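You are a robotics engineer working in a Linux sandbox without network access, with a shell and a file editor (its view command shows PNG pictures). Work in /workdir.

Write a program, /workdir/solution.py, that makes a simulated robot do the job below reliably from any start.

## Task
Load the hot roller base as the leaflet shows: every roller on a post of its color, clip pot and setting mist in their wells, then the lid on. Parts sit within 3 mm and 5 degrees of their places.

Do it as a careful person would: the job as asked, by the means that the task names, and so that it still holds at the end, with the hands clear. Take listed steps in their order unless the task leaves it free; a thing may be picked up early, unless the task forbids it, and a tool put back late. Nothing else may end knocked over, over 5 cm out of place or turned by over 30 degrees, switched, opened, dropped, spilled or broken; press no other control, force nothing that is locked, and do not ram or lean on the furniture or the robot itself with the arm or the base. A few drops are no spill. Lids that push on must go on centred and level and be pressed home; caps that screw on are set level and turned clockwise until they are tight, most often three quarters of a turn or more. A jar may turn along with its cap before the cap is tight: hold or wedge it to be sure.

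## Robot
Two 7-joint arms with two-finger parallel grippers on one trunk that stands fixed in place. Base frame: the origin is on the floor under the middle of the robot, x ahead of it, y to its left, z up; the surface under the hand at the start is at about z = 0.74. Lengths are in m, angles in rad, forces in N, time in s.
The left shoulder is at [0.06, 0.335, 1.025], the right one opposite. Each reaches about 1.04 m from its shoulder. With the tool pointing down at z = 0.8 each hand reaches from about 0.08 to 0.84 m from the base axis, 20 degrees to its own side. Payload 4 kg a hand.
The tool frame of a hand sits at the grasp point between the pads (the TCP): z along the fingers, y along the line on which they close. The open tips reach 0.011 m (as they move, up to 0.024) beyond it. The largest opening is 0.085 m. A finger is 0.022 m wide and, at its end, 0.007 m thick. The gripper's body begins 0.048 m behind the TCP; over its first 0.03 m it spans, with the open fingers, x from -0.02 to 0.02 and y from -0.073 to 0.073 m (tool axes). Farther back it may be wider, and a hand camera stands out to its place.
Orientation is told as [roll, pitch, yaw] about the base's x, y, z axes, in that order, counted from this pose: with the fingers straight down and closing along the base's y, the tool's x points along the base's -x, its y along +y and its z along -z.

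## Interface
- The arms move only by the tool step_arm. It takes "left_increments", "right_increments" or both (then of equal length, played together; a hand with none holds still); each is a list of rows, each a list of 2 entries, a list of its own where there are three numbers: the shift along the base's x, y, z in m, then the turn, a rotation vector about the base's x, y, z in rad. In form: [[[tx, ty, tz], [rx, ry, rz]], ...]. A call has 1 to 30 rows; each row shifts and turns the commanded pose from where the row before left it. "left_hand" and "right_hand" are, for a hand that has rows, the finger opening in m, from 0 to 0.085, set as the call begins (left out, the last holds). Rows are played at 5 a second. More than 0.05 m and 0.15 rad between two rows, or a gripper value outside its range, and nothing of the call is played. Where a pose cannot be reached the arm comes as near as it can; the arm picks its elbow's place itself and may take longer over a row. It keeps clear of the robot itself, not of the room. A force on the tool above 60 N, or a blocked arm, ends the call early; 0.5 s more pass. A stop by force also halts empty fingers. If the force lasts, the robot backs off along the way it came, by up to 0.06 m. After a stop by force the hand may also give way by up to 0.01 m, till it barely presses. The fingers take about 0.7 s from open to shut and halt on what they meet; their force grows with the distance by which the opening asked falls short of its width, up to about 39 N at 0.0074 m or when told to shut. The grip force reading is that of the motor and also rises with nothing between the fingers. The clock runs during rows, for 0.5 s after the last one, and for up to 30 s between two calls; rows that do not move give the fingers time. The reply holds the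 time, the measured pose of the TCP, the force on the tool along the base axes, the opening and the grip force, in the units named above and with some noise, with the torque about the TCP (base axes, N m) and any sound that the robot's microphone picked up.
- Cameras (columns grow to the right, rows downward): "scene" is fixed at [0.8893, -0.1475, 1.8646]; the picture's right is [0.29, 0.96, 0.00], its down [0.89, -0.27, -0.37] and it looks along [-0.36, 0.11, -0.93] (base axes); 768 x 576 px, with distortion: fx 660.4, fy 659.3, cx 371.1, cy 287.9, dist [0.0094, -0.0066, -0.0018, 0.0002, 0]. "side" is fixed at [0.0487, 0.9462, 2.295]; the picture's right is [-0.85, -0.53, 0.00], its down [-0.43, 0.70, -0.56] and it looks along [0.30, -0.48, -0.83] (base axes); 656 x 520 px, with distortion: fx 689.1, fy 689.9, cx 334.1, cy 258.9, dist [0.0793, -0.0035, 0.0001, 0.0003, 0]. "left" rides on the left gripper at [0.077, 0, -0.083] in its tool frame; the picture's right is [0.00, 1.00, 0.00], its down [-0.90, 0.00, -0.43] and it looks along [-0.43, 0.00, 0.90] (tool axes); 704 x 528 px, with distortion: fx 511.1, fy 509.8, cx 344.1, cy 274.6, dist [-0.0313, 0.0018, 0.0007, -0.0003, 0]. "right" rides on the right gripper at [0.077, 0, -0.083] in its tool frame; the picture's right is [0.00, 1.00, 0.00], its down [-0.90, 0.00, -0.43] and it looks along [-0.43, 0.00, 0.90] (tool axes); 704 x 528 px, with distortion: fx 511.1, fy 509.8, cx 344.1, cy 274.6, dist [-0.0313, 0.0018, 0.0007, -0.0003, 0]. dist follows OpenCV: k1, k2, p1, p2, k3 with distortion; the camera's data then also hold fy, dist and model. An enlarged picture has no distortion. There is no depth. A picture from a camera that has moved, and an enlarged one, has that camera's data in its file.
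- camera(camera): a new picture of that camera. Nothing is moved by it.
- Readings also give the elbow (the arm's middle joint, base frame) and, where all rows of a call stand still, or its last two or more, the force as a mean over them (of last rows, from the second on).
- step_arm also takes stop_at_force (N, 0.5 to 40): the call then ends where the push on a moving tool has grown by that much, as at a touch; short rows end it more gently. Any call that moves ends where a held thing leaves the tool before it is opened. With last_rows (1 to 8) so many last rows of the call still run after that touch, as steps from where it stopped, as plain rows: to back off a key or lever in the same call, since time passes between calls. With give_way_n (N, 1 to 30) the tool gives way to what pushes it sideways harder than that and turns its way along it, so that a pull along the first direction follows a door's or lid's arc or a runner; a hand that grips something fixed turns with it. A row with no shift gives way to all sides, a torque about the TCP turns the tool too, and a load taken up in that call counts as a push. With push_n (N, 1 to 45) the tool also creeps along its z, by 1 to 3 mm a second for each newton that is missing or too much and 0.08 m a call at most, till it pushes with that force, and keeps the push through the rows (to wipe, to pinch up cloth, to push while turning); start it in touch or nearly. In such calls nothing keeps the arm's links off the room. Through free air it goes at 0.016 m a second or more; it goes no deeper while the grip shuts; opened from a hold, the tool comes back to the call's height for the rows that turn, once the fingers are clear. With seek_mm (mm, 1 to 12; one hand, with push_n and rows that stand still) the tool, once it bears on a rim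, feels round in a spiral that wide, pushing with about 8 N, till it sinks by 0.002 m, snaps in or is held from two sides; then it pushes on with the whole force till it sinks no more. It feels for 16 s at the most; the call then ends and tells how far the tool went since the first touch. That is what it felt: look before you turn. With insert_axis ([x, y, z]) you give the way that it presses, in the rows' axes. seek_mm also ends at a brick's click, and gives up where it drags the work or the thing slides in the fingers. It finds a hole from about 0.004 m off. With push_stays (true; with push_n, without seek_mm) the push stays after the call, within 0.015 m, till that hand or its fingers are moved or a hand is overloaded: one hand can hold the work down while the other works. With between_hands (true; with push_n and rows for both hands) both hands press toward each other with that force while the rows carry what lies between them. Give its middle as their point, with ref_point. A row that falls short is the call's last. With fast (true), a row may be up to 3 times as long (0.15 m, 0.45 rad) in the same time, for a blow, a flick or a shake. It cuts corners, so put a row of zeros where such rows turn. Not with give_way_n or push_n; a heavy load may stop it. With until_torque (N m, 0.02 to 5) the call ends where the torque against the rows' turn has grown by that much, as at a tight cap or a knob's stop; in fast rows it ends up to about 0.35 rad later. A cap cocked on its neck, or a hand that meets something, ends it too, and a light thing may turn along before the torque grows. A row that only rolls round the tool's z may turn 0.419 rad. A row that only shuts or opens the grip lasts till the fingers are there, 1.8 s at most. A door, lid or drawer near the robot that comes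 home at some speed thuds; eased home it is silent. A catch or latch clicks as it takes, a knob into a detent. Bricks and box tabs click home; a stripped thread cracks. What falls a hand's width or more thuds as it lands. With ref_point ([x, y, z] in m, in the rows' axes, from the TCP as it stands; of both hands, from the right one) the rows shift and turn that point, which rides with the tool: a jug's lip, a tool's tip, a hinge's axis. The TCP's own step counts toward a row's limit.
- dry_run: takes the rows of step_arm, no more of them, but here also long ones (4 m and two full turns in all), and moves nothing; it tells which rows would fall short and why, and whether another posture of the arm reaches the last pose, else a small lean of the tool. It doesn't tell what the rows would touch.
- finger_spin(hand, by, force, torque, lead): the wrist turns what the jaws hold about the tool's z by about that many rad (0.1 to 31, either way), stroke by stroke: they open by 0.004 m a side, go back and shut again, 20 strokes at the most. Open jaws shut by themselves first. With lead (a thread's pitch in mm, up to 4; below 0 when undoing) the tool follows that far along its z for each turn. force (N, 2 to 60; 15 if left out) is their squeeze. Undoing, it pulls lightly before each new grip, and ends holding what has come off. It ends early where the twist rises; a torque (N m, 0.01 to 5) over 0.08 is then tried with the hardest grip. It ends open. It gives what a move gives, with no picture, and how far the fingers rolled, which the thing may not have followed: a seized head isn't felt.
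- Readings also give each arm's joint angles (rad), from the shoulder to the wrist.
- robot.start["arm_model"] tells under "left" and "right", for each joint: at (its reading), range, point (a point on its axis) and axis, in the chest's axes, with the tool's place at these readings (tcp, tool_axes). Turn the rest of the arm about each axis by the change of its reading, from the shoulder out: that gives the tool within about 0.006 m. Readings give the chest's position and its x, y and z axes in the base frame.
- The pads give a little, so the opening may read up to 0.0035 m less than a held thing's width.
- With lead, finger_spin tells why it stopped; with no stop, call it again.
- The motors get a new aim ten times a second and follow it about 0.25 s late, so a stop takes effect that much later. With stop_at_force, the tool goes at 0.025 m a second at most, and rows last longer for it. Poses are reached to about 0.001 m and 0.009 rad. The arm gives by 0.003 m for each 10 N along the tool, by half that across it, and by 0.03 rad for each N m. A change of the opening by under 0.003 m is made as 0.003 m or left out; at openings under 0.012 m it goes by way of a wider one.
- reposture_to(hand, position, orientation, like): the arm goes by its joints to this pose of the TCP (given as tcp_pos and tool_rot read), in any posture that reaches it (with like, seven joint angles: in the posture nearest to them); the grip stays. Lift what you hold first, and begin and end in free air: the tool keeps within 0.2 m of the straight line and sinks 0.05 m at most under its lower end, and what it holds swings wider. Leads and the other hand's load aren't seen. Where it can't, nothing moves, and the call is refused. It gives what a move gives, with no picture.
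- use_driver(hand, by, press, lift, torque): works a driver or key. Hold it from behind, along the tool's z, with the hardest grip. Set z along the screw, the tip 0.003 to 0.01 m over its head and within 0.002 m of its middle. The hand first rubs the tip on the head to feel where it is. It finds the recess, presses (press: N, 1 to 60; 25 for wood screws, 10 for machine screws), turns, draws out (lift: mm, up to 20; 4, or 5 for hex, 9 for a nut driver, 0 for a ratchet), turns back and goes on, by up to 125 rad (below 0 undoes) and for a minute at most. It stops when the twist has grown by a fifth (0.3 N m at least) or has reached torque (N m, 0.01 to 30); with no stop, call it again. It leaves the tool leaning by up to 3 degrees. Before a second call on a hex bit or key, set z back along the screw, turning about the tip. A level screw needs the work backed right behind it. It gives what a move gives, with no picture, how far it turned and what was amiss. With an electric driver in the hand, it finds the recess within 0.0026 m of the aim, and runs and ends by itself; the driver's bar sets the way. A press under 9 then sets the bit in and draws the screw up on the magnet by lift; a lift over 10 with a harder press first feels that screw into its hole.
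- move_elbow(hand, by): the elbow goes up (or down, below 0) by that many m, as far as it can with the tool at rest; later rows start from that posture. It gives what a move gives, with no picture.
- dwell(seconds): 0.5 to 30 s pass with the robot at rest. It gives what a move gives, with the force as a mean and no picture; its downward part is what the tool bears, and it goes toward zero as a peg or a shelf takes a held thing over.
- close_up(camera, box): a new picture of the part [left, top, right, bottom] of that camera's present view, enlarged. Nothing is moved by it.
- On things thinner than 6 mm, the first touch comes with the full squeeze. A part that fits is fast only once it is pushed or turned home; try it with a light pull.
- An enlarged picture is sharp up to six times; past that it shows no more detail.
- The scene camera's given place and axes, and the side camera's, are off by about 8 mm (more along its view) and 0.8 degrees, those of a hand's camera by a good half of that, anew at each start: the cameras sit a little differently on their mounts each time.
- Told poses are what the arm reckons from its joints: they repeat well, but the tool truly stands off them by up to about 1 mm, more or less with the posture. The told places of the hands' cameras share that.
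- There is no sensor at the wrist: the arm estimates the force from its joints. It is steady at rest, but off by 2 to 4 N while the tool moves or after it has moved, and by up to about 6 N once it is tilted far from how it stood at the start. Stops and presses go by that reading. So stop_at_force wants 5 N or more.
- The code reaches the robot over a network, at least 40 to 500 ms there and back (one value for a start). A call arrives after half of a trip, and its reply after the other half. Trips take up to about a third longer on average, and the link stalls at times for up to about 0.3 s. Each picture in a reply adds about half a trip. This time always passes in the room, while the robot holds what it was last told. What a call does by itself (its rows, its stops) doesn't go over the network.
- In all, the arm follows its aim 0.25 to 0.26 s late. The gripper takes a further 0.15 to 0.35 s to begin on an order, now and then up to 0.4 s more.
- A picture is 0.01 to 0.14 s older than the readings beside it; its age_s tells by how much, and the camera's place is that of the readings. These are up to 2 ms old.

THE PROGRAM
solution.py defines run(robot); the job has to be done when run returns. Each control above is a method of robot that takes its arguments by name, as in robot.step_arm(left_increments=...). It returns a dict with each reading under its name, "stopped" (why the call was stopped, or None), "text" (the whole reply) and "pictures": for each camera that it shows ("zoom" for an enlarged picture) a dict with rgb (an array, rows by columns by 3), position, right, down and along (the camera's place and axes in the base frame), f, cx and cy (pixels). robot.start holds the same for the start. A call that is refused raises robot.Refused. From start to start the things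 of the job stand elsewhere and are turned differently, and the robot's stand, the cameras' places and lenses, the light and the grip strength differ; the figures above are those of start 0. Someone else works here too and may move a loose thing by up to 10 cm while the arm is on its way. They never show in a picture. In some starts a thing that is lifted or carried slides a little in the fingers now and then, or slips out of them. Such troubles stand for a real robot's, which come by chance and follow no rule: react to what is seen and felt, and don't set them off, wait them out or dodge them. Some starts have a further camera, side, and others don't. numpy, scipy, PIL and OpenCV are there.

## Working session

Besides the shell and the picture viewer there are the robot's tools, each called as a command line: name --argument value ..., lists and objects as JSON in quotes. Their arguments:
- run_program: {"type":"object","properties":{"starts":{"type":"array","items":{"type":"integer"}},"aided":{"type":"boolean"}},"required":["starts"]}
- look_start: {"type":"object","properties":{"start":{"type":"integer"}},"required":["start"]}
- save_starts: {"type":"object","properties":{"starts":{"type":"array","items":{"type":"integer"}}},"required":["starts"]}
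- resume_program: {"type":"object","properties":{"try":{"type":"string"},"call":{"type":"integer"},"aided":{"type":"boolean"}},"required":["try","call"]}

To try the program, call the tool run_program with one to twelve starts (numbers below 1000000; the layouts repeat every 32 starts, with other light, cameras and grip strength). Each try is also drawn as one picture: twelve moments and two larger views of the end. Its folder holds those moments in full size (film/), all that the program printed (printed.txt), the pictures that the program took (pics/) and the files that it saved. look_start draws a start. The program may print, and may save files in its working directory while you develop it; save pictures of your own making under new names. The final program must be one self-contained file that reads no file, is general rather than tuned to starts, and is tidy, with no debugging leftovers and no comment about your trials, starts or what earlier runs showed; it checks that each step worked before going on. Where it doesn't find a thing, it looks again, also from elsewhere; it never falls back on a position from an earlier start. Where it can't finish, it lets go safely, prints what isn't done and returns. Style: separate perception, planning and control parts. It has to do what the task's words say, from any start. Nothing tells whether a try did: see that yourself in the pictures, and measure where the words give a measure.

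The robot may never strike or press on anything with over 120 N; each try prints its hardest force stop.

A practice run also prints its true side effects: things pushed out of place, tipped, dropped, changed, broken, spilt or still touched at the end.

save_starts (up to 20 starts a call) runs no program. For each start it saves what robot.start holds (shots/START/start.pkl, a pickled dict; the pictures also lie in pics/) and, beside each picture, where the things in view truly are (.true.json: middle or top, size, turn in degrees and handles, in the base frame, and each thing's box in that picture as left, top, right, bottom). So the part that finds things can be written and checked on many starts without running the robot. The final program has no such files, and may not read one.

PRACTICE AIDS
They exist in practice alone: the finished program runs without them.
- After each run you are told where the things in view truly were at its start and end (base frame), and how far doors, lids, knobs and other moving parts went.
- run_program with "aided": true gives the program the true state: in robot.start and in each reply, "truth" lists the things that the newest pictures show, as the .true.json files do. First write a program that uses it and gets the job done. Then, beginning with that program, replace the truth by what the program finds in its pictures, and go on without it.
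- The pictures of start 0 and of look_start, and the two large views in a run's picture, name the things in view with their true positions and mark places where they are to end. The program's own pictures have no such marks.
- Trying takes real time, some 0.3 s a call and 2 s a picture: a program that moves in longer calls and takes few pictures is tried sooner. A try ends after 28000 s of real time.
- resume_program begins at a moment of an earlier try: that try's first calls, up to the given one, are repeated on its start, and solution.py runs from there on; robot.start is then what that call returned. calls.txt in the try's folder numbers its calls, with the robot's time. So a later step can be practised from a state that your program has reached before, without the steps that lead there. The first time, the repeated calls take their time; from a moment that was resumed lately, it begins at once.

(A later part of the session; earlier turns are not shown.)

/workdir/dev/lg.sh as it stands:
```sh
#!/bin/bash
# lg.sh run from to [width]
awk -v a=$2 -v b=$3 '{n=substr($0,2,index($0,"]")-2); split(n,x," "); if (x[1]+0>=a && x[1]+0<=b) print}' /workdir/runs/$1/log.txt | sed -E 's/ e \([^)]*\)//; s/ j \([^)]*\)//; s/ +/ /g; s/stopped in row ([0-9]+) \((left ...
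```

```bash
cd /workdir && dev/lg.sh 020_start131 383 429 160 | grep -vE "camera|reposture|^\[[ 0-9.]+\] (l|r) [0-9]+ \(" | cut -c1-150; echo; dev/lg.sh 020_start142 368 398 190 | grep -vE "camera|reposture"; grep -h "lid_is_home" runs/01[278]_*/log.txt runs/020_*/log.txt | awk '{gsub(/[()]/,""); for(i=1;i<=NF;i++) if($i=="lid_is_home"){x=$(i+2);y=$(i+3); if (x*x+y*y<100) print sqrt(x*x+y*y), $(i+4), $NF}}' | sort -n | tail -8
```

```text
[383 683.9] TRUTH roller set lid [0.587, 0.12, 0.924] yaw 90.0 tilt 0
[383 683.9] follow_base True (583.8 119.7 786.1) -90.23
[384 683.9] track_held_lid (586.5 120.9 979.5) yaw 89.56 ax (0.2 0.4) hits 153/160 first 38/38 [38 45 70] [38. 52. 70.] d (0.6 -0.4 1.5) sp (0.03 0.06
[384 683.9] follow_base True (583.9 119.8 786.1) -90.24
[385 688.5] r 11 F (584.3 113.0 930.4) f (0.0 0.0 0.0) gap 0.014 
[389 692.6] TRUTH roller set lid [0.584, 0.119, 0.872] yaw 90.0 tilt 0
[389 692.6] track_held_lid (583.9 119.3 926.5) yaw 89.79 ax (0.3 -0.1) hits 140/158 first 36/36 [36 34 70] [36. 52. 70.] d (-0.1 0.1 -0.2) sp (0.04 0.
[389 692.6] follow_base True (584.1 119.8 786.1) -90.25
[390 695.3] r 5 F (584.1 113.4 905.9) f (-0.5 0.0 -0.8) gap 0.014 
[394 701.4] r 5 F (585.5 114.1 887.0) f (1.6 0.7 4.4) gap 0.014 
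[401 720.1] TRUTH roller set lid [0.585, 0.119, 0.828] yaw 90.0 tilt 0
[407 737.6] track_lid (585.0 119.7 883.0) yaw 89.78 ax (2.1 0.2) hits 619/1164 first 300/336
[407 737.6] lid_is_home False (0.2 0.9 0.9) yaw 0.03 lean 2.13
[407 737.6] PRINT the lid: it does not sit in its place; trying again
[410 748.9] track_lid (586.5 127.8 849.0) yaw 89.56 ax (-0.0 -0.0) hits 158/436 first 93/112
[410 748.9] find_lid None
[419 770.4] locate_lid (585.8 120.4 884.0) yaw 89.84 ax (0.5 0.0) hits 593/1086 first 272/336 centre (585.4 120.4 830.0) tilt 1
[419 770.4] lid_is_home True (-0.6 1.7 1.9) yaw 0.08 lean 0.51
[428 797.1] track_lid (586.0 120.2 883.9) yaw 89.73 ax (0.5 -0.2) hits 619/1136 first 279/336
[428 797.1] lid_is_home True (-0.4 1.9 1.8) yaw -0.02 lean 0.52
[429 802.9] PRINT The base is loaded and the lid is on.

[368 646.8] r 2 (714.0 -362.6 881.3) f (-0.5 1.6 0.4) gap 0.0337 
[369 648.9] r 6 F (714.8 -362.4 851.3) f (1.2 -0.3 1.2) gap 0.0337 
[370 651.3] r 5 (715.0 -362.2 851.7) f (1.6 -0.6 2.0) gap 0.0141 
[371 653.6] r 7 (715.0 -362.6 983.9) f (-0.4 1.3 -2.5) gap 0.0141 
[372 657.0] r 11 (600.1 -0.4 984.0) f (0.0 0.8 -2.3) gap 0.0141 
[373 657.0] TRUTH roller set lid [0.606, 0.002, 0.926] yaw -157.0 tilt 0
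[373 657.0] follow_base True (604.8 0.5 786.4) 23.48
[374 657.0] track_held_lid (605.2 0.8 980.3) yaw 24.11 ax (0.1 -0.4) hits 161/167 first 43/43 [43 52 66] [43. 53. 71.] d (0.5 -0.5 1.4) sp (0.08 0.05 0.06 0.60 1.01 0.60)
[374 657.0] follow_base True (604.7 0.5 786.4) 23.48
[375 661.5] r 11 F (601.2 -0.7 930.7) f (-0.4 1.7 -0.7) gap 0.0141 
[376 662.8] r 2 (598.9 -0.5 931.4) f (0.2 1.5 -1.5) gap 0.0141 
[377 664.2] r 2 (600.3 -0.1 931.4) f (0.1 1.7 -2.5) gap 0.0141 
[378 665.6] r 2 (599.4 -0.4 930.5) f (0.2 2.2 -2.6) gap 0.0141 
[379 665.6] TRUTH roller set lid [0.605, 0.002, 0.873] yaw -157.0 tilt 1
[379 665.6] track_held_lid (604.4 0.4 927.1) yaw 23.73 ax (-0.3 -0.1) hits 167/167 first 43/43 [43 53 71] [43. 53. 71.] d (-0.2 -0.0 0.0) sp (0.05 0.04 0.05 0.61 0.97 0.58)
[379 665.6] follow_base True (604.8 0.4 786.4) 23.52
[380 668.1] r 5 F (600.0 -0.5 906.1) f (-0.8 0.8 -1.5) gap 0.0141 
[381 669.5] r 2 (599.6 -0.8 906.4) f (-0.5 1.0 -2.7) gap 0.0141 
[382 671.2] r 2 (599.9 -0.5 905.5) f (-0.5 0.9 -3.0) gap 0.0141 
[383 672.6] r 2 (600.1 -0.3 905.8) f (-0.7 1.5 -3.1) gap 0.0141 
[384 674.5] r 5 F (600.4 -0.2 885.8) f (-1.0 -0.9 6.1) gap 0.0141 
[385 675.8] r 2 (599.9 -0.3 885.8) f (1.4 0.6 2.9) gap 0.0141 
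[386 678.4] r 4 (599.0 -0.6 885.9) f (0.6 0.8 1.4) gap 0.0215 
[387 680.1] r 4 (598.9 -0.4 945.1) f (-1.7 1.4 -1.7) gap 0.0215 
[388 681.7] r 3 (599.6 -0.3 999.6) f (-0.8 0.9 -0.3) gap 0.0215 
[390 689.7] r 2 (468.7 74.7 1031.1) f (-1.5 1.1 -2.0) gap 0.0847 
[391 689.7] TRUTH roller set lid [0.604, 0.002, 0.828] yaw -157.0 tilt 0
[393 698.6] r 2 (577.7 -16.0 1084.6) f (0.4 1.8 -1.3) gap 0.0847 
[396 707.5] r 2 (609.8 -154.4 1031.1) f (2.3 3.1 0.9) gap 0.0847 
[397 707.5] track_lid (603.7 1.1 882.8) yaw 23.30 ax (-0.2 0.2) hits 655/1141 first 328/336
[397 707.5] lid_is_home True (-0.7 1.1 0.4) yaw -0.21 lean 0.31
[398 715.1] PRINT The base is loaded and the lid is on.
1.14018 1.1 0.35
1.20416 0.8 0.34
1.3 1.3 0.01
1.30384 0.4 0.31
1.42127 0.1 0.23
1.62788 0.9 0.27
1.80278 1.9 0.51
1.94165 1.8 0.52
```

```bash
cd /workdir && ls && cat build.sh && wc -l src/*.py && grep -n "def lid_is_home" -A45 src/*.py
```

```text
build.sh
dev
pics
runs
shots
solution.py
src
start0
#!/bin/bash
cd /workdir
case "$1" in
  dev) cat src/[a-e]_*.py dev/devtail.py > solution.py;;
  "") cat src/[a-e]_*.py > solution.py;;
  *) cat src/[a-e]_*.py dev/devtail.py dev/$1hook.py > solution.py;;
esac
python3 -c "import ast,sys; ast.parse(open('solution.py').read()); print(len(open('solution.py').readlines()),'lines')"
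[ -z "$1" ] && python3 dev/unused.py solution.py; true
   313 src/a_model.py
   837 src/b_perception.py
   459 src/c_planning.py
   159 src/d_control.py
   606 src/e_job.py
  2374 total
src/c_planning.py:456:def lid_is_home(base, lid):
src/c_planning.py-457-    local = (base @ LID_ON_BASE).inverse() @ lid
src/c_planning.py-458-    return (np.linalg.norm(local.p[:2]) < 0.0027 and local.p[2] < 0.003
src/c_planning.py-459-            and abs(wrap(local.yaw, 0, np.pi)) < deg(2) and local.lean < deg(1.5))
```

```bash
cd /workdir && cat src/a_model.py src/d_control.py
```

```text
"""Load a hot roller base as its leaflet shows.

The order is the leaflet's: large, medium and small rollers, clip pot, setting mist, lid.
The file has five parts: the model of the set and of the hand, perception, planning,
control, and the job that ties them together. Lengths are in m, angles in rad.
"""
from contextlib import suppress
from dataclasses import dataclass, field, replace
from functools import lru_cache
from itertools import product

import cv2
import numpy as np
from scipy.optimize import least_squares
from scipy.spatial.transform import Rotation

# ======================================================================================
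# Model: geometry, the parts of the set, the hand
# ======================================================================================

UP = np.array([0.0, 0.0, 1.0])
deg = np.radians


def unit(vector):
    return vector / np.maximum(np.linalg.norm(vector, axis=-1, keepdims=True), 1e-12)


def wrap(angle, middle=0.0, period=2 * np.pi):
    """The equivalent angle that lies nearest to middle."""
    return (angle - middle + period / 2) % period - period / 2 + middle


def turn(rotation_vector):
    return Rotation.from_rotvec(rotation_vector).as_matrix()


def spokes(count):
    """Level unit vectors, evenly spread round the z axis."""
    angle = np.arange(count) * 2 * np.pi / count
    return np.c_[np.cos(angle), np.sin(angle), np.zeros(count)]


def column(radius, low, high):
    """Points round the ends of an upright cylinder."""
    return np.vstack([radius * spokes(16) + UP * z for z in (low, high)])


def block(half, low, high):
    """The corners of an upright box."""
    return np.array([[x * half[0], y * half[1], z] for x in (1, -1) for y in (1, -1) for z in (low, high)])


def frames_along(axes):
    """For each direction, axes that have it as their z, with y level."""
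    y = unit(np.cross(UP, axes) + [0, 1e-9, 0])
    return np.stack([np.cross(y, axes), y, axes], -1)


class Pose:
    """A frame: its origin p and its axes, the columns of R."""

    def __init__(self, p, R=None):
        self.p = np.array(p, float)
        self.R = np.eye(3) if R is None else np.array(R, float)

    @classmethod
    def level(cls, p, yaw):
        return cls(p, turn(UP * yaw))

    @classmethod
    def along(cls, p, axis):
        return cls(p, frames_along(axis))

    def __matmul__(self, other):
        return Pose(self.apply(other.p), self.R @ other.R)

    def inverse(self):
        return Pose(-self.p @ self.R, self.R.T)

    def apply(self, points):
        return np.asarray(points, float) @ self.R.T + self.p

    def local(self, points):
        return (np.asarray(points, float) - self.p) @ self.R

    def shifted(self, shift):
        return Pose(self.p + shift, self.R)

    def at_height(self, z):
        return Pose([self.p[0], self.p[1], z], self.R)

    def angle_to(self, other):
        return Rotation.from_matrix(self.R.T @ other.R).magnitude()

    @property
    def axis(self):
        return self.R[:, 2]

    @property
    def yaw(self):
        return np.arctan2(self.R[1, 0], self.R[0, 0])

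    @property
    def lean(self):
        return np.arccos(np.clip(self.R[2, 2], -1, 1))


@dataclass(frozen=True, eq=False)
class Kind:
    """A round part. Its frame sits in the middle of its top, z pointing up its axis."""
    name: str
    colour: str
    radius: float
    height: float
    mark: float         # radius of the white dot or cap on top
    cap: float          # height of that cap; 0 for a printed dot
    grip: float         # how far under the top the hand takes it
    post: float         # radius of the post that it goes on; 0 for a well
    bands: tuple = ()   # (from, to, radius, colour) down the axis, unless it is a plain roller

    @property
    def sections(self):
        return self.bands or ((0.0, self.height, self.radius, self.colour),)


LARGE = Kind("large roller", "purple", 0.0185, 0.062, 0.0085, 0.0, 0.008, 0.009)
MEDIUM = Kind("medium roller", "pink", 0.0155, 0.062, 0.0071, 0.0, 0.008, 0.007)
SMALL = Kind("small roller", "teal", 0.0125, 0.062, 0.00575, 0.0, 0.008, 0.005)
POT = Kind("clip pot", "yellow", 0.025, 0.048, 0.0245, 0.006, 0.004, 0.0,
           ((0.0, 0.007, 0.0245, "white"), (0.008, 0.042, 0.025, "yellow"), (0.042, 0.048, 0.0245, "yellow")))
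MIST = Kind("setting mist", "blue", 0.015, 0.072, 0.0099, 0.0165, 0.020, 0.0,
            ((0.0, 0.017, 0.010, "white"), (0.018, 0.0255, 0.0147, "blue"),
             (0.0255, 0.048, 0.015, "white"), (0.048, 0.071, 0.0147, "blue")))
CAP_ROUNDING = 0.002
KINDS = (LARGE, MEDIUM, SMALL, POT, MIST)

# The base's frame sits in the middle of its dark deck, x pointing toward the wells.
TABLE_GUESS = 0.74
TRAY_FLOOR = 0.004
DECK_HEIGHT = 0.046
DECK_STEP = 0.012
DECK_HALF = np.array([0.150, 0.085])
BASE_HALF = np.array([0.158, 0.093])
POST_HEIGHT = 0.048
RING_MARGIN = 0.003
WELL_MARGIN = 0.001

# The lid's frame sits in the middle of its handle's top, x along the handle.
LID_HEIGHT = 0.108
LID_HALF = np.array([0.1555, 0.0905])
LID_WALL = 0.0028
LID_SHOULDER = 0.030
HANDLE_HALF = np.array([0.0278, 0.0068])
HANDLE_HEIGHT = 0.0224
LID_ON_BASE = Pose([0, 0, LID_HEIGHT - DECK_STEP])


@dataclass(frozen=True, eq=False)
class Slot:
    """A post or a well of the base."""
    kind: Kind
    x: float
    y: float

    @property
    def mouth(self):
        return np.array([self.x, self.y, 0.0])

    @property
    def entry(self):
        """Height over the deck at which a part's foot first meets the slot."""
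        return POST_HEIGHT if self.kind.post else 0.0

    @property
    def seat(self):
        """Where the top of a seated part is."""
        return self.mouth + UP * (self.kind.height - (0.0 if self.kind.post else DECK_STEP))


SLOTS = tuple(Slot(kind, x, y) for kind, y in ((LARGE, 0.055), (MEDIUM, 0.0), (SMALL, -0.055))
              for x in (-0.112, -0.056, 0.0, 0.056)) + (Slot(POT, 0.1128, 0.0342), Slot(MIST, 0.1128, -0.0358))


@dataclass(eq=False)
class Thing:
    """A loose round part, with how far off the camera was that told its pose."""
    kind: Kind
    pose: Pose
    distance: float = 1.0

    @property
    def upright(self):
        return self.pose.lean < deg(12)

    @property
    def middle(self):
        return self.pose.apply(-UP * self.kind.height / 2)


@dataclass
class Load:
    """What a hand carries: a round part, or the lid if it is of no kind."""
    kind: Kind
    hold: Pose      # in the tool's frame
    origin: Pose    # where it was taken from

    def hull(self, tool):
        """Points round it, when the tool is at this pose."""
        if self.kind is None:
            return (tool @ self.hold).apply(block(LID_HALF, -LID_HEIGHT, -HANDLE_HEIGHT))
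        return (tool @ self.hold).apply(column(self.kind.radius, -self.kind.height, 0))


@dataclass
class Scene:
    """What is known of the table."""
    base: Pose = None
    lid: Pose = None
    filled: set = field(default_factory=set)
    things: list = field(default_factory=list)
    clutter: np.ndarray = field(default_factory=lambda: np.zeros((0, 4)))
    back: float = np.inf    # how far ahead the set is laid out; the leaflet stands behind it

    @property
    def table(self):
        return TABLE_GUESS if self.base is None else self.base.p[2] - DECK_HEIGHT

    def loose(self, kind):
        return [thing for thing in self.things if thing.kind is kind]

    def open_slots(self, kind):
        return [slot for slot in SLOTS if slot.kind is kind and slot not in self.filled]

    def next_slot(self, kind):
        """The far ones are filled first."""
        return max(self.open_slots(kind), key=lambda slot: self.base.apply(slot.mouth)[0], default=None)

    def without(self, thing):
        return replace(self, things=[other for other in self.things if other is not thing])

    def missing(self, kind):
        return len(self.open_slots(kind)) > len(self.loose(kind))

    def strays(self):
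        """Loose parts that lie on their side or head, or have got onto the base."""
        return [thing for thing in self.things if not thing.upright or self.on_base(thing.middle)]

    def on_base(self, point, margin=0.0):
        return np.all(np.abs(self.base.local(point)[:2]) < BASE_HALF + margin)

    def before_leaflet(self, points, beyond=0.0):
        """Whether these points stay in front of the leaflet, which leans back behind the set and behind beyond."""
        height = points[:, 2] - self.table
        return not np.any((points[:, 0] > max(self.back + 0.02, beyond) + 0.25 * height) & (height < 0.25)
                          & (np.abs(points[:, 1] - self.base.p[1]) < 0.27))

    def floor(self, point):
        """How high the surface under a point may be."""
        return self.base.p[2] if self.on_base(point) else self.table + TRAY_FLOOR

    def base_columns(self):
        """Posts and seated parts as rows of x, y, top, radius."""
        rows = []
        for slot in SLOTS:
            if slot in self.filled:
                rows.append([*self.base.apply(slot.seat), slot.kind.radius])
            elif slot.kind.post:
                rows.append([*self.base.apply(slot.mouth + UP * POST_HEIGHT), slot.kind.post])
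        return np.array(rows)

    def loose_columns(self, without=None):
        """Loose parts as rows of x, y, top, radius; one that lies takes several rows."""
        rows = []
        for thing in self.things:
            kind = thing.kind
            if thing is without:
                continue
            if thing.upright:
                rows.append([*thing.pose.p, kind.radius])
                continue
            for depth in np.linspace(0.003, kind.height - 0.003, 5):
                rows.append([*(thing.pose.apply(-UP * depth) + UP * kind.radius), kind.radius])
        return np.array(rows).reshape(-1, 4)


FULL_OPENING = 0.085
CAMERA_IN_TOOL = Pose([0.077, 0.0, -0.083], Rotation.from_euler("YZ", deg([-25.5, 90])).as_matrix())
FINGERS_DOWN = np.diag([1.0, -1.0, -1.0])


def tool_axes(heading, tilt, roll=0.0):
    """Tool axes with the camera toward heading and the fingers leaning that way by tilt."""
    return Rotation.from_euler("ZXY", [heading, roll, -tilt]).as_matrix() @ FINGERS_DOWN


def tool_angles(axes):
    heading, roll, pitch = Rotation.from_matrix(axes @ FINGERS_DOWN).as_euler("ZXY")
    return np.array([heading, -pitch, roll])


def finger_reach(opening):
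    """How far the finger tips stand beyond the grasp point."""
    return np.interp(opening, [0, 0.025, 0.04, 0.06, 0.085], [0.024, 0.023, 0.0215, 0.018, 0.011])


def finger_slabs(opening):
    """One finger as slabs: (half width in x, inner y, outer y, z) from its tip back."""
    y, z = opening / 2, finger_reach(opening)
    return np.array([[0.011, y, y + 0.007, z], [0.011, y, y + 0.008, z - 0.006],
                     [0.012, y, y + 0.0135, z - 0.008], [0.0135, y, y + 0.016, z - 0.030],
                     [0.0135, y, y + 0.028, z - 0.040], [0.019, y, y + 0.033, z - 0.050],
                     [0.020, 0.01, 0.058 + 0.35 * y, -0.070]])


# ======================================================================================
# Control
# ======================================================================================

TOOL_AT_ZERO = np.diag([-1.0, 1.0, -1.0])
SHOULDER_ON_CHEST = {"left": [0.06, 0.335, 0.0], "right": [0.06, -0.335, 0.0]}
STILL_ROW = [[0.0, 0.0, 0.0], [0.0, 0.0, 0.0]]
ROWS_PER_CALL = 30
SQUEEZE = 0.007
ARM_GIVE = 0.0003


class Setback(Exception):
    """A step went wrong in a way that another try may mend."""


class OutOfReach(Setback):
    """The arm came to rest short of a pose."""


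class Stuck(Exception):
    """The job cannot go on."""


class Arm:
    """One arm with its gripper and its camera."""

    def __init__(self, robot, side):
        self.robot, self.side = robot, side
        chest = Pose(robot.start["chest position"], np.array(robot.start["chest axes"]).T)
        self.reach = Reach(chest.apply(SHOULDER_ON_CHEST[side]))
        self.mount, self.gains = np.zeros(6), np.ones(3, np.float32)
        self.trim = Pose([0, 0, 0])     # from the tool as read to the tool as the pictures place it
        self.gripped = None             # width of what the fingers hold
        self._read(robot.start)

    def _read(self, reply):
        def reading(name):
            return np.array(reply[f"{self.side}_{name}"], float)

        axes = Rotation.from_euler("xyz", reading("tool_rot")).as_matrix() @ TOOL_AT_ZERO
        self.as_read = Pose(reading("tcp_pos"), axes)
        self.pose = self.as_read @ self.trim
        self.force, self.gap = reading("force"), float(reading("finger_gap"))
        self.joints = reading("joint angles")

    @property
    def wound_up(self):
        """Whether the arm has wandered so far from its best posture that a joint may come to its end."""
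        return (abs(self.joints[2]) > 1.5
                or self.reach.is_plain(self.pose) and (abs(self.joints[4]) > 2.2 or abs(self.joints[6]) > 2.8))

    def _play(self, poses, rest=1, opening=None, force=None):
        """Go through poses a row apart and rest. Returns why the robot stopped early, if it did."""
        rows = [[(b.p - a.p).tolist(), Rotation.from_matrix(b.R @ a.R.T).as_rotvec().tolist()]
                for a, b in zip([self.pose] + poses, poses)] + [STILL_ROW] * rest
        options = {} if force is None else {"stop_at_force": force}
        if opening is not None:
            options[f"{self.side}_hand"] = float(np.clip(opening, 0, FULL_OPENING))
        for first in range(0, len(rows), ROWS_PER_CALL):
            try:
                reply = self.robot.step_arm(**{f"{self.side}_increments": rows[first:first + ROWS_PER_CALL]}, **options)
            except self.robot.Refused as refusal:
                raise Setback(f"a move was refused: {refusal}") from None
            self._read(reply)
            self._check_grip(reply["stopped"] or "")
            if reply["stopped"]:
                return reply["stopped"]
        return None

    def _check_grip(self, stopped):
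        if self.gripped is not None and ("left the tool" in stopped or self.gap < self.gripped - 0.0045):
            self.gripped = None
            raise Setback("it slipped out of the fingers")

    def _check_arrival(self, goal, stopped):
        if stopped:
            raise Setback(f"the {self.side} arm was stopped: {stopped}")
        if np.linalg.norm(self.pose.p - goal.p) > 0.012 or self.pose.angle_to(goal) > 0.08:
            raise OutOfReach(f"the {self.side} arm fell short of a pose")

    def move(self, goal, opening=None, step=ROW_SHIFT):
        """Go straight to a pose through free air."""
        self._check_arrival(goal, self._play(self.reach.path(self.pose, goal, step), opening=opening))

    def swing_to(self, goal):
        """Go by the joints to a pose high in free air, if need be by way of a plain one. The elbow ends up."""
        middle = (self.pose.p + goal.p) / 2
        plain = self.reach.nearest(Pose(middle, tool_axes(self.reach.bearing(middle), PLUMB_TILT)))
        if not (self._reposture(goal) or self._reposture(plain) and self._reposture(goal)):
            self.move(goal)

    def _reposture(self, goal):
        """Returns whether the robot found a way."""
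        try:
            reply = self.robot.reposture_to(
                hand=self.side, position=goal.p.tolist(), like=self.reach.posture(goal).tolist(),
                orientation=Rotation.from_matrix(goal.R @ TOOL_AT_ZERO).as_euler("xyz").tolist())
        except self.robot.Refused:
            return False
        self._read(reply)
        self._check_grip(reply["stopped"] or "")
        self._check_arrival(goal, reply["stopped"])
        return True

    def settle(self, goal, shift=0.0005, angle=0.007):
        """Go to a pose and trim what is left of the error."""
        for _ in range(3):
            self.move(goal, step=0.02)
            if np.linalg.norm(self.pose.p - goal.p) < shift and self.pose.angle_to(goal) < angle:
                return

    def rise(self, height, step=ROW_SHIFT):
        if self.pose.p[2] < height - 0.003:
            self.move(self.reach.nearest(self.pose.at_height(height), 0.01), step=step)

    def travel(self, goal, height, opening=None):
        """Go up to this height, across, and down to the goal."""
        self.rise(height)
        above = self.reach.nearest(goal.at_height(max(height, goal.p[2])), 0.01)
        self.move(above, opening)
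        if np.linalg.norm(above.p - goal.p) > 0.001:
            self.move(goal, step=0.025)

    def feel_to(self, goal, force):
        """Go slowly toward a pose until something pushes back. Returns whether it did."""
        touched = self._play(self.reach.path(self.pose, goal, 0.005), rest=0, force=force) is not None
        if not touched:
            self._check_arrival(goal, None)
        return touched

    def ease_off(self):
        """Take the push off what the hand has been pressed onto."""
        self._play([self.pose.shifted(UP * (0.0008 + ARM_GIVE * np.clip(self.force[2], 0, 15)))])

    def grip(self, width):
        """Shut the fingers on a thing of this width."""
        self._play([], rest=5, opening=width - SQUEEZE)
        if not -0.004 < self.gap - width < 0.003:
            self.release(width + ROOM_TO_TAKE)
            raise Setback("the fingers did not close on it")
        self.gripped = width

    def release(self, opening):
        self.gripped = None
        for _ in range(3):
            self._play([], rest=4, opening=opening)
            if self.gap > min(opening, FULL_OPENING) - 0.003:
                return

    def look(self):
        view = self.view_of(self.robot.camera(camera=self.side)["pictures"][self.side])
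        self.trim, self.pose = self.as_read.inverse() @ view.tool, view.tool
        return view

    def view_of(self, picture):
        return View(picture, self.mount, self.gains, self.gap)
```

```bash
cd /workdir && cat src/e_job.py
```

```text
# ======================================================================================
# The job
# ======================================================================================

TRIES = 8
TOUCH_FORCE = 8.0
SEATING_FORCE = 14.0
HOVER = 0.06
STAND_OFF = 0.05
OVERVIEW = 0.40
# A fit or a plan that has nothing to go on raises one of the last three.
SETBACKS = (Setback, ValueError, IndexError, cv2.error)


class Job:
    def __init__(self, robot):
        self.arms = [Arm(robot, side) for side in ("left", "right")]
        self.arm = self.arms[0]  # the one that is at work; the other is parked
        self.scene = Scene()
        self.load = None         # what that arm carries
        self.mishap = None       # where a part was lost, or would not go in
        self.tried = []          # tool poses at which a fallen part was not got hold of
        self.misses = 0          # how often a part has missed its slot
        self.lid_is_on = False

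    def run(self):
        self.prepare()
        for _ in range(3):
            for kind in KINDS:
                while self.scene.open_slots(kind):
                    self.persist(f"the {kind.name}", self.put_in, kind)
            self.persist("the check of the load", self.inspect_base)
            if len(self.scene.filled) == len(SLOTS):
                self.persist("the lid", self.put_lid_on)
                return
        raise Stuck("the parts do not stay in the base")

    def persist(self, name, step, *arguments):
        """Do a step, starting it afresh after each setback."""
        for _ in range(TRIES):
            try:
                return step(*arguments)
            except SETBACKS as setback:
                print(f"{name}: {setback}; trying again")
                self.free_hand()
        raise Stuck(f"{name} did not work out")

    def left_to_do(self):
        counts = [(len(self.scene.open_slots(kind)), kind.name) for kind in KINDS]
        return [f"{count} x {name}" for count, name in counts if count] + ([] if self.lid_is_on else ["lid"])

    # ---- getting about ----------------------------------------------------------------

    def clear_height(self, *goals):
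        """A height of the tool at which it, and what it carries, passes over everything."""
        hanging = [0.03]
        if self.arm.gripped:
            hanging += [tool.p[2] - self.load.hull(tool)[:, 2].min() for tool in (self.arm.pose, *goals)]
        return self.scene.table + TALLEST + HEADROOM + max(hanging)

    def go(self, goal, opening=None):
        """Take the tool to a pose by way of free air: straight where that is safe for the joints."""
        arm = self.arm
        near = np.linalg.norm(goal.p - arm.pose.p) < 0.15 and goal.angle_to(arm.pose) < deg(12)
        holds_lid = self.load and self.load.kind is None
        if holds_lid or not arm.wound_up and (near or arm.reach.goes_straight(arm.pose, goal)):
            with suppress(OutOfReach):
                arm.travel(goal, self.clear_height(goal), opening)
                if not arm.wound_up or holds_lid or goal.p[2] > self.scene.table + SWING_HEIGHT:
                    return
        self.swing(goal)
        arm.travel(goal, self.clear_height(goal), opening)

    def swing(self, goal):
        """Go up, and by the joints to above the goal."""
        height = self.scene.table + SWING_HEIGHT
        with suppress(OutOfReach):
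            self.arm.rise(self.clear_height())
            self.arm.rise(height)
        self.arm.swing_to(self.arm.reach.over(goal, max(height, goal.p[2])))

    def park(self):
        self.swing(parking(self.arm.reach, self.scene.table))

    def use(self, arm):
        if self.arm is not arm:
            self.park()
        self.arm = arm

    def both_arms(self):
        """The arm that is at work, then the other."""
        return sorted(self.arms, key=lambda arm: arm is not self.arm)

    def look(self):
        view = self.arm.look()
        if self.arm.gripped:
            kind, pose = self.load.kind, view.tool @ self.load.hold
            view.hide(handle_hull(pose, 0.002) if kind is None else part_hull(kind, pose, 0.001))
        return view

    def look_from(self, pose):
        with suppress(OutOfReach):
            self.go(pose, None if self.load else FULL_OPENING)
        return self.look()

    def look_at(self, target, distance=OVERVIEW, heading=None):
        return self.look_from(plan_look(self.arm.reach, target, distance, heading))

    def look_round(self, target, distance):
        """Views of the target from several sides; none if no arm gets round it."""
        for arm in self.both_arms():
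            poses = plan_views(arm.reach, self.scene, target, distance)
            if poses:
                self.use(arm)
                return [self.look_from(pose) for pose in poses]
        return []

    def close_on(self, kind, pose, width):
        """Grip what stands between the fingers, and lift it clear."""
        self.arm.grip(width)
        self.load = Load(kind, self.arm.pose.inverse() @ pose, pose)
        self.arm.rise(self.clear_height(), step=0.025)

    def put_down(self, tool):
        """Lower the load until it rests, about at this pose of the tool, and let go of it."""
        self.go(tool.shifted(UP * 0.02))
        self.arm.feel_to(tool.shifted(-UP * 0.008), TOUCH_FORCE)
        self.let_go()

    def let_go(self):
        self.arm.ease_off()
        self.arm.release(self.arm.gripped + ROOM_TO_LEAVE)
        self.load = None

    def free_hand(self):
        """Put back what the hand still holds, and lift the hand clear."""
        arm, load = self.arm, self.load
        if load and load.kind:
            self.mishap = arm.pose.p
        try:
            if arm.gripped:
                self.put_down(load.origin @ load.hold.inverse())
                if load.kind:
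                    self.scene.things.append(Thing(load.kind, load.origin))
        except Setback as setback:
            print(f"putting it back: {setback}")
        try:
            if self.load:
                self.load = None
                arm.release(arm.gap + SQUEEZE + ROOM_TO_LEAVE)
            arm.rise(self.clear_height())
        except Setback as setback:
            print(f"lifting the hand: {setback}")

    # ---- finding things ---------------------------------------------------------------

    def prepare(self):
        """Clear the view, set up both cameras on the base, and find the lid and the loose parts."""
        scene = self.scene
        for arm in self.arms:
            self.arm = arm
            self.persist("parking", self.park)
        self.persist("setting up the right camera", self.calibrate, self.arms[1])
        with suppress(*SETBACKS):
            self.search_lid()
        self.persist("setting up the left camera", self.calibrate, self.arms[0])
        self.persist("the survey", self.survey)
        laid_out = [*scene.base.apply(block(BASE_HALF, 0, 0)), *(thing.pose.p for thing in scene.things)]
        scene.back = max(point[0] for point in laid_out)

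    def search_base(self, free_tilt=False):
        """Find the base, wherever it stands, and measure it from above."""
        scene = self.scene
        level = scene.table + DECK_HEIGHT
        places = sorted(search_places(self.arm.reach, level), key=lambda place: abs(place[1]) + abs(place[0] - 0.6))
        for place in ([] if scene.base is None else [scene.base.p]) + places:
            for _ in range(3):
                view = self.look_at(place)
                if free_tilt:
                    self.arm.gains = white_balance([view.picture])
                    view = self.arm.view_of(view.picture)
                fit = find_base(view, scene, free_tilt)
                if fit is None:
                    break
                if np.linalg.norm((fit.pose.p - place)[:2]) < 0.07:
                    scene.base = Pose.level([*fit.pose.p[:2], level], fit.pose.yaw)
                    return
                place = fit.pose.at_height(level).p
        raise Setback("the base is not to be seen")

    def calibrate(self, arm):
        """Learn how the camera really sits on the hand, from the base seen from several sides."""
        self.use(arm)
        scene, arm.mount = self.scene, np.zeros(6)
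        self.search_base(free_tilt=True)
        views = [self.look_from(pose) for pose in plan_calibration(arm.reach, scene.base.p)]
        arm.gains = white_balance([view.picture for view in views])
        views = [arm.view_of(view.picture) for view in views]
        found = [(view, find_base(view, scene, free_tilt=True)) for view in views]
        found = [(view, fit.pose) for view, fit in found if fit and fit.hits.sum() > 150]
        if len(found) < 3:
            raise Setback("too few views show the base")
        mount, base, error = solve_mount(*zip(*found))
        if error > 1.5:
            raise Setback("the views of the base disagree")
        arm.mount, scene.base = mount, base

    def take_note(self, view):
        note_things(self.scene, view)
        self.scene.clutter = np.vstack([self.scene.clutter, find_clutter(view, self.scene.table)])

    def sweep(self, *first):
        """Look over the table, place by place, noting what stands there. Yields each view."""
        scene = self.scene
        for arm in self.both_arms():
            for place in [*first, *search_places(arm.reach, scene.table + LARGE.height)]:
                self.use(arm)
                view = self.look_at(place)
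                self.take_note(view)
                yield view
            first = ()

    def survey(self):
        for _ in self.sweep():
            if not any(map(self.scene.missing, KINDS)):
                return

    def search_parts(self, near, enough):
        """Look for the parts that are missing, standing or fallen, until enough have been found."""
        scene, examined = self.scene, []
        for view in self.sweep(near):
            for kind in filter(scene.missing, KINDS):
                places = [place for place in find_patches(view, scene, kind)
                          if not any(kind is other and np.linalg.norm(place - seen) < 0.03 for other, seen in examined)]
                for place in sorted(places, key=lambda place: np.linalg.norm(place - near))[:3]:
                    if scene.missing(kind) and not enough():
                        examined.append((kind, place))
                        self.examine(self.look_round(place, 0.29), kind, place)
            if enough():
                return

    def examine(self, views, kind, place):
        """Add the part that the views show near a place to the scene, if there is one."""
        for view in views:
            note_things(self.scene, view)
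        thing = locate_part(views, self.scene, kind, place) if views else None
        if thing:
            self.scene.things.append(thing)

    def follow_base(self, view):
        """Update the base from a view. Returns whether it stands about where it was."""
        fit = track_base(view, self.scene, self.scene.base, 0.003)
        if fit.support() < 0.5 or fit.hits.sum() < 30:
            return False
        self.scene.base = fit.pose
        return True

    def inspect_base(self):
        """See from several sides which slots are filled, and whether anything lies between them."""
        scene = self.scene
        views = self.look_round(scene.base.p + UP * POST_HEIGHT, 0.31)
        if not any([self.follow_base(view) for view in views]):
            self.search_base()
            raise Setback("the base has been moved")
        for slot in SLOTS:
            votes = [slot_is_filled(view, scene.base, slot) for view in views]
            if votes.count(True) > votes.count(False):
                scene.filled.add(slot)
            elif votes.count(False) > votes.count(True):
                scene.filled.discard(slot)
        scene.things += find_on_deck(views, scene)
        for kind, view in product(KINDS, views):
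            for place in find_patches(view, scene, kind)[:3]:
                if scene.on_base(place):
                    self.examine(views, kind, place)

    # ---- parts that have fallen -------------------------------------------------------

    def put_in_order(self, kind):
        """After a mishap find every part and stand it up; see to it that one of this kind is at hand."""
        scene, searches = self.scene, 0
        for _ in range(16):
            if self.mishap is not None:
                near = np.array([*self.mishap[:2], scene.table + LARGE.radius])
                if scene.on_base(near, 0.08):
                    self.inspect_base()
                if any(map(scene.missing, KINDS)):
                    self.search_parts(near, lambda: not any(map(scene.missing, KINDS)))
                self.mishap = None
            elif scene.strays():
                self.rescue(max(scene.strays(), key=lambda thing: thing.middle[2]))
            elif scene.open_slots(kind) and not scene.loose(kind):
                self.search_parts(scene.base.p, lambda: scene.loose(kind))
                if not scene.loose(kind):
                    searches += 1
                    if searches == 3:
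                        raise Stuck(f"a {kind.name} is not to be found")
                    self.mishap = scene.base.p
            else:
                return
        raise Setback("the fallen parts will not stand")

    def rescue(self, thing):
        """Pick up an awkward part and put it down on a bare spot, upright if this grip allows it."""
        scene = self.scene
        self.mishap = thing.middle
        try:
            arm, thing, plan, spots = self.choose_rescue(thing, self.look_for_room())
            self.use(arm)
            self.tried.append(plan.tool)
            self.reach_for_fallen(thing, plan)
        finally:
            scene.things = scene.without(thing).things
        self.close_on(thing.kind, thing.pose, plan.width)
        plan = plan_set_down(arm.reach, scene, self.load, spots)
        if plan is None:
            raise Setback("there is no room to put a fallen part down")
        self.mishap = self.load.hull(plan.tool).mean(0)
        self.put_down(plan.tool)
        self.tried.clear()
        arm.rise(self.clear_height(), step=0.02)

    def look_for_room(self):
        """Bare spots along the near side of the table."""
        scene, bare = self.scene, []
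        for pose in plan_room_views(self.arm.reach, scene.table):
            view = self.look_from(pose)
            self.take_note(view)
            bare += list(find_bare_spots(view, scene.table + TRAY_FLOOR))
        return bare

    def choose_rescue(self, thing, bare):
        """The arm, the part, the grasp and the spots: for the part itself, or else for a neighbour in the way."""
        scene, arms = self.scene, self.both_arms()
        near = [other for other in scene.without(thing).things if np.linalg.norm(other.middle - thing.middle) < 0.09]
        near.sort(key=lambda other: np.linalg.norm(other.middle - thing.middle))
        for part, least_clearance in [(thing, -0.001), (thing, -0.004), *((other, -0.001) for other in near)]:
            away = [spot for spot in bare if part is thing or np.linalg.norm(spot - thing.middle) > 0.12]
            spots = choose_spots([arm.reach for arm in arms], scene, part.kind, away)
            for arm in arms:
                plan = plan_rescue(arm.reach, scene, part, spots, self.tried, least_clearance)
                if plan:
                    return arm, part, plan, spots
        raise Setback("the hand cannot get at a part")

    def reach_for_fallen(self, thing, plan):
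        """Lower the open fingers round a fallen part."""
        arm = self.arm
        room = np.clip(ROOM_TO_LEAVE + 2 * (plan.clearance - 0.001), 0.004, ROOM_TO_TAKE)
        self.go(plan.tool.shifted(way_out(plan.tool) * APPROACH + UP * 0.04), plan.width + room)
        shift = follow_fallen(self.look(), self.scene, thing)
        if shift is None:
            raise Setback("a fallen part has rolled on")
        thing.pose, tool = thing.pose.shifted(shift), plan.tool.shifted(shift)
        before = tool.shifted(way_out(tool) * APPROACH)
        blocked = arm.feel_to(before, TOUCH_FORCE) and arm.pose.p[2] > before.p[2] + 0.003
        if not blocked and arm.feel_to(tool, TOUCH_FORCE):
            # The fingers may come to rest on the tray's rim and still reach down to the part's middle.
            blocked = arm.pose.p[2] > tool.p[2] + 0.008
            arm.ease_off()
        if blocked:
            raise Setback("the fingers met something on the way down")

    # ---- rollers, pot and mist --------------------------------------------------------

    def put_in(self, kind):
        """Put one part of this kind into one of its slots."""
        scene = self.scene
        self.put_in_order(kind)
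        if scene.open_slots(kind):
            slot = scene.next_slot(kind)
            self.fetch(slot)
            self.insert(slot)

    def choose(self, slot, avoid):
        """The arm, the part and the grasp that suit the slot best."""
        scene = self.scene
        for arm in self.both_arms():
            plans = [(thing, plan_fetch(arm.reach, scene, thing, slot, avoid.get(thing, ())))
                     for thing in scene.loose(slot.kind)]
            plans = [(thing, plan) for thing, plan in plans if plan and plan.clearance > -0.002]
            if plans:
                return (arm, *max(plans, key=lambda item: item[1].merit))
        if scene.loose(slot.kind):
            self.rescue(scene.loose(slot.kind)[0])
        raise Setback("none was to be had where it stood")

    def fetch(self, slot):
        """Take a part for the slot, after a close look at it and at what stands round it."""
        scene, kind, avoid = self.scene, slot.kind, {}
        opening = 2 * kind.radius + ROOM_TO_TAKE
        for _ in range(8):
            arm, thing, plan = self.choose(slot, avoid)
            self.use(arm)
            top = thing.pose.p
            self.go(plan.tool.shifted(UP * (HOVER + kind.grip)), opening)
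            if thing not in note_things(scene, self.look()):
                if len(avoid.setdefault(thing, [])) > 1 and thing in scene.things:
                    scene.things.remove(thing)
                avoid[thing].append(tool_angles(arm.pose.R)[0])
                continue
            tool = plan.tool.shifted(thing.pose.p - top)
            clearance = Obstacles(scene, thing).clearance(tool.apply(hand_points(opening)))
            if (np.linalg.norm(thing.pose.p - top) < 0.008 and clearance > min(plan.clearance - 0.001, 0.003)
                    and self.reach_for(thing, tool)):
                break
        else:
            raise Setback("it is not where it was seen")
        scene.things.remove(thing)
        self.mishap = thing.middle
        self.close_on(kind, thing.pose, 2 * kind.radius)
        self.mishap = None
        self.measure_hold(track_held)

    def reach_for(self, thing, tool):
        """Lower the open fingers round an upright part. Returns whether it is still there."""
        arm, kind = self.arm, thing.kind
        arm.move(tool.shifted(UP * (kind.grip + 0.032)), step=0.02)
        top = track_top(self.look(), kind, thing.pose.p, 0.002)
        if top is None or np.linalg.norm(top - thing.pose.p) > 0.003:
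            return False
        if arm.feel_to(tool, TOUCH_FORCE) and arm.pose.p[2] > tool.p[2] + 0.003:
            raise Setback("the fingers met something on the way down")
        fit = track_held_top(self.look(), kind, thing.pose)
        if fit.support(0) < 0.5 or np.linalg.norm((fit.pose.p - thing.pose.p)[:2]) > 0.005:
            return False
        thing.pose = Pose(fit.pose.p)
        return True

    def measure_hold(self, track):
        view = self.arm.look()
        fit = track(view, self.load.kind, view.tool @ self.load.hold)
        if fit.support(0) < 0.5:
            raise Setback("it does not sit in the fingers as it should")
        self.load.hold = view.tool.inverse() @ fit.pose

    def measure_hold_aside(self, side):
        """Measure the hold beside the base, where no ring of its own colour lies behind the part."""
        arm, base = self.arm, self.scene.base
        place = base.apply([0.06 * side, 0.12 * np.sign(base.local(arm.reach.shoulder)[1]), 0])
        self.go(arm.reach.nearest(Pose([*place[:2], self.clear_height()], arm.pose.R)))
        self.measure_hold(track_held)

    def sight_slot(self, slot):
        """Bring the held part up to its slot and see that both are as thought. Returns the heading."""
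        arm, scene, kind = self.arm, self.scene, slot.kind
        confirmed = False
        for _ in range(6):
            hold, seat = self.load.hold, scene.base.apply(slot.seat)
            plan = plan_upright(arm.reach, Obstacles(scene, slot), kind, hold, seat, ROOM_TO_LEAVE)
            if plan is None or plan.clearance < -0.002:
                raise Setback("the hand has no room at its place")
            heading = tool_angles(plan.tool.R)[0]
            stand_off = turn(UP * heading) @ [-STAND_OFF, 0, carrying_height(scene.table, kind) - seat[2]]
            view = self.look_from(arm.reach.nearest(plan.tool.shifted(stand_off)))
            if not (self.follow_base(view) or confirmed):
                self.search_base()
                confirmed = np.linalg.norm(scene.base.apply(slot.seat) - seat) < 0.003
            elif has_slid(arm.view_of(view.picture), kind, view.tool @ hold):
                self.measure_hold_aside(0)
            else:
                return heading
        raise Setback("it will not stay put over its place")

    def lower_into(self, slot, heading, offset):
        """Lower the held part onto its slot. Returns whether it went all the way in."""
        arm, scene, kind = self.arm, self.scene, slot.kind
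        seat = scene.base.apply(slot.seat)
        depth = slot.entry + kind.height - slot.seat[2]
        tool = upright_tool(self.load.hold, seat + offset, heading)
        self.go(tool.shifted(UP * (carrying_height(scene.table, kind) - seat[2])))
        arm.settle(tool.shifted(UP * (depth + 0.007)))
        for force in (TOUCH_FORCE, SEATING_FORCE):
            arm.feel_to(tool.shifted(-UP * 0.004), force)
            self.measure_hold(track_held_top)
            tool = upright_tool(self.load.hold, seat + offset, heading)
            miss = (arm.pose @ self.load.hold).p - seat
            if np.linalg.norm(miss[:2]) > 0.0045 or miss[2] > depth - 0.004 and arm.force[2] > 4:
                break
            if miss[2] < 0.003:
                return not base_has_moved(self.look(), scene)
        return False

    def insert(self, slot):
        """Put the held part into its slot, let go once it is home, and see that it sits there."""
        arm, scene = self.arm, self.scene
        for attempt in range(4):
            heading = self.sight_slot(slot)
            miss = turn(UP * (heading + self.misses * deg(137))) @ [0.002 * (attempt > 1), 0, 0]
            if self.lower_into(slot, heading, miss):
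                break
            self.misses += 1
            self.measure_hold_aside((-1) ** attempt)
        else:
            raise Setback("it does not go in")
        self.let_go()
        scene.filled.add(slot)
        arm.rise(self.clear_height() + 0.01, step=0.025)
        if slot_is_filled(self.look(), scene.base, slot) is False:
            scene.filled.remove(slot)
            self.mishap = arm.pose.p
            raise Setback("it did not stay in its place")

    # ---- the lid ----------------------------------------------------------------------

    def search_lid(self):
        """Find the lid: level on the table, or however it has come to rest."""
        scene = self.scene
        height = scene.table + LID_HEIGHT
        for arm in self.both_arms():
            self.use(arm)
            for place in ([] if scene.lid is None else [scene.lid.p]) + search_places(arm.reach, height):
                view = self.look_at(place, 0.36)
                fit = find_lid(view, height)
                for guess in [] if fit else find_handles(view, height + 0.03)[:2]:
                    views = self.look_round(guess.p - UP * 0.03, 0.35)
                    fit = views and locate_lid(views, view, guess)
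                    if fit:
                        break
                if fit:
                    scene.lid = fit.pose
                    return
        raise Setback("it is not to be seen")

    def put_lid_on(self):
        scene = self.scene
        if scene.lid is not None:
            self.use(min(self.arms, key=lambda arm: np.linalg.norm(scene.lid.p - arm.reach.shoulder)))
        self.search_lid()
        if not lid_is_home(scene.base, scene.lid):
            self.fetch_lid()
            self.seat_lid()
        self.check_lid()

    def fetch_lid(self):
        scene = self.scene
        plans = ((arm, plan_lid(arm.reach, scene)) for arm in self.both_arms())
        arm, plan = next((item for item in plans if item[1]), (None, None))
        if plan is None:
            raise Setback("it is out of reach")
        self.use(arm)
        grip, width = plan
        self.go((scene.lid @ grip).shifted(UP * 0.07), width + 0.02)
        fit = track_lid([self.look()], scene.lid, 0.003)
        if fit.support(0) < 0.5:
            raise Setback("it is not where it was seen")
        scene.lid = fit.pose
        tool = scene.lid @ grip
        arm.settle(tool.shifted(scene.lid.axis * 0.03))
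        if arm.feel_to(tool, TOUCH_FORCE) and arm.pose.p[2] > tool.p[2] + 0.006:
            raise Setback("the fingers met something on the way down")
        self.close_on(None, scene.lid, width)

    def seat_lid(self):
        arm, scene, load = self.arm, self.scene, self.load
        for _ in range(4):
            place = plan_lid_place(arm.reach, scene, load.hold.inverse())
            if place is None:
                raise Setback("the base is out of reach")
            view = self.look_from((place @ load.hold.inverse()).shifted(UP * lid_lift(scene.table, place)))
            if not self.follow_base(view):
                self.search_base()
                continue
            for height in (0.045, 0.02):
                view = arm.look()
                load.hold = view.tool.inverse() @ track_held_lid(view, view.tool @ load.hold).pose
                self.follow_base(view)
                place = min(lid_places(scene.base), key=place.angle_to)
                tool = place @ load.hold.inverse()
                if arm.feel_to(tool.shifted(UP * height), TOUCH_FORCE) and arm.force[2] > 4:
                    break
                arm.settle(tool.shifted(UP * height), angle=0.004)
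            else:
                arm.feel_to(tool.shifted(-UP * 0.004), SEATING_FORCE)
            if arm.pose.p[2] - tool.p[2] < 0.004:
                break
        else:
            raise Setback("it does not go on")
        self.let_go()
        scene.lid = place
        arm.rise(arm.pose.p[2] + 0.06, step=0.02)

    def check_lid(self):
        scene = self.scene
        fit = track_lid(self.look_round(scene.lid.p - UP * 0.04, 0.35) or [self.look_at(scene.lid.p, 0.30)],
                        scene.lid, 0.003, free_tilt=True)
        scene.lid = fit.pose
        if fit.support(0) < 0.5 or not lid_is_home(scene.base, scene.lid):
            raise Setback("it does not sit in its place")
        self.lid_is_on = True


def run(robot):
    job = Job(robot)
    try:
        job.run()
    except Stuck as reason:
        print(f"Giving up: {reason}.")
    job.free_hand()
    try:
        job.park()
    except Setback as setback:
        print(f"Parking: {setback}.")
    print("Not done: " + ", ".join(job.left_to_do()) if job.left_to_do() else "The base is loaded and the lid is on.")
```

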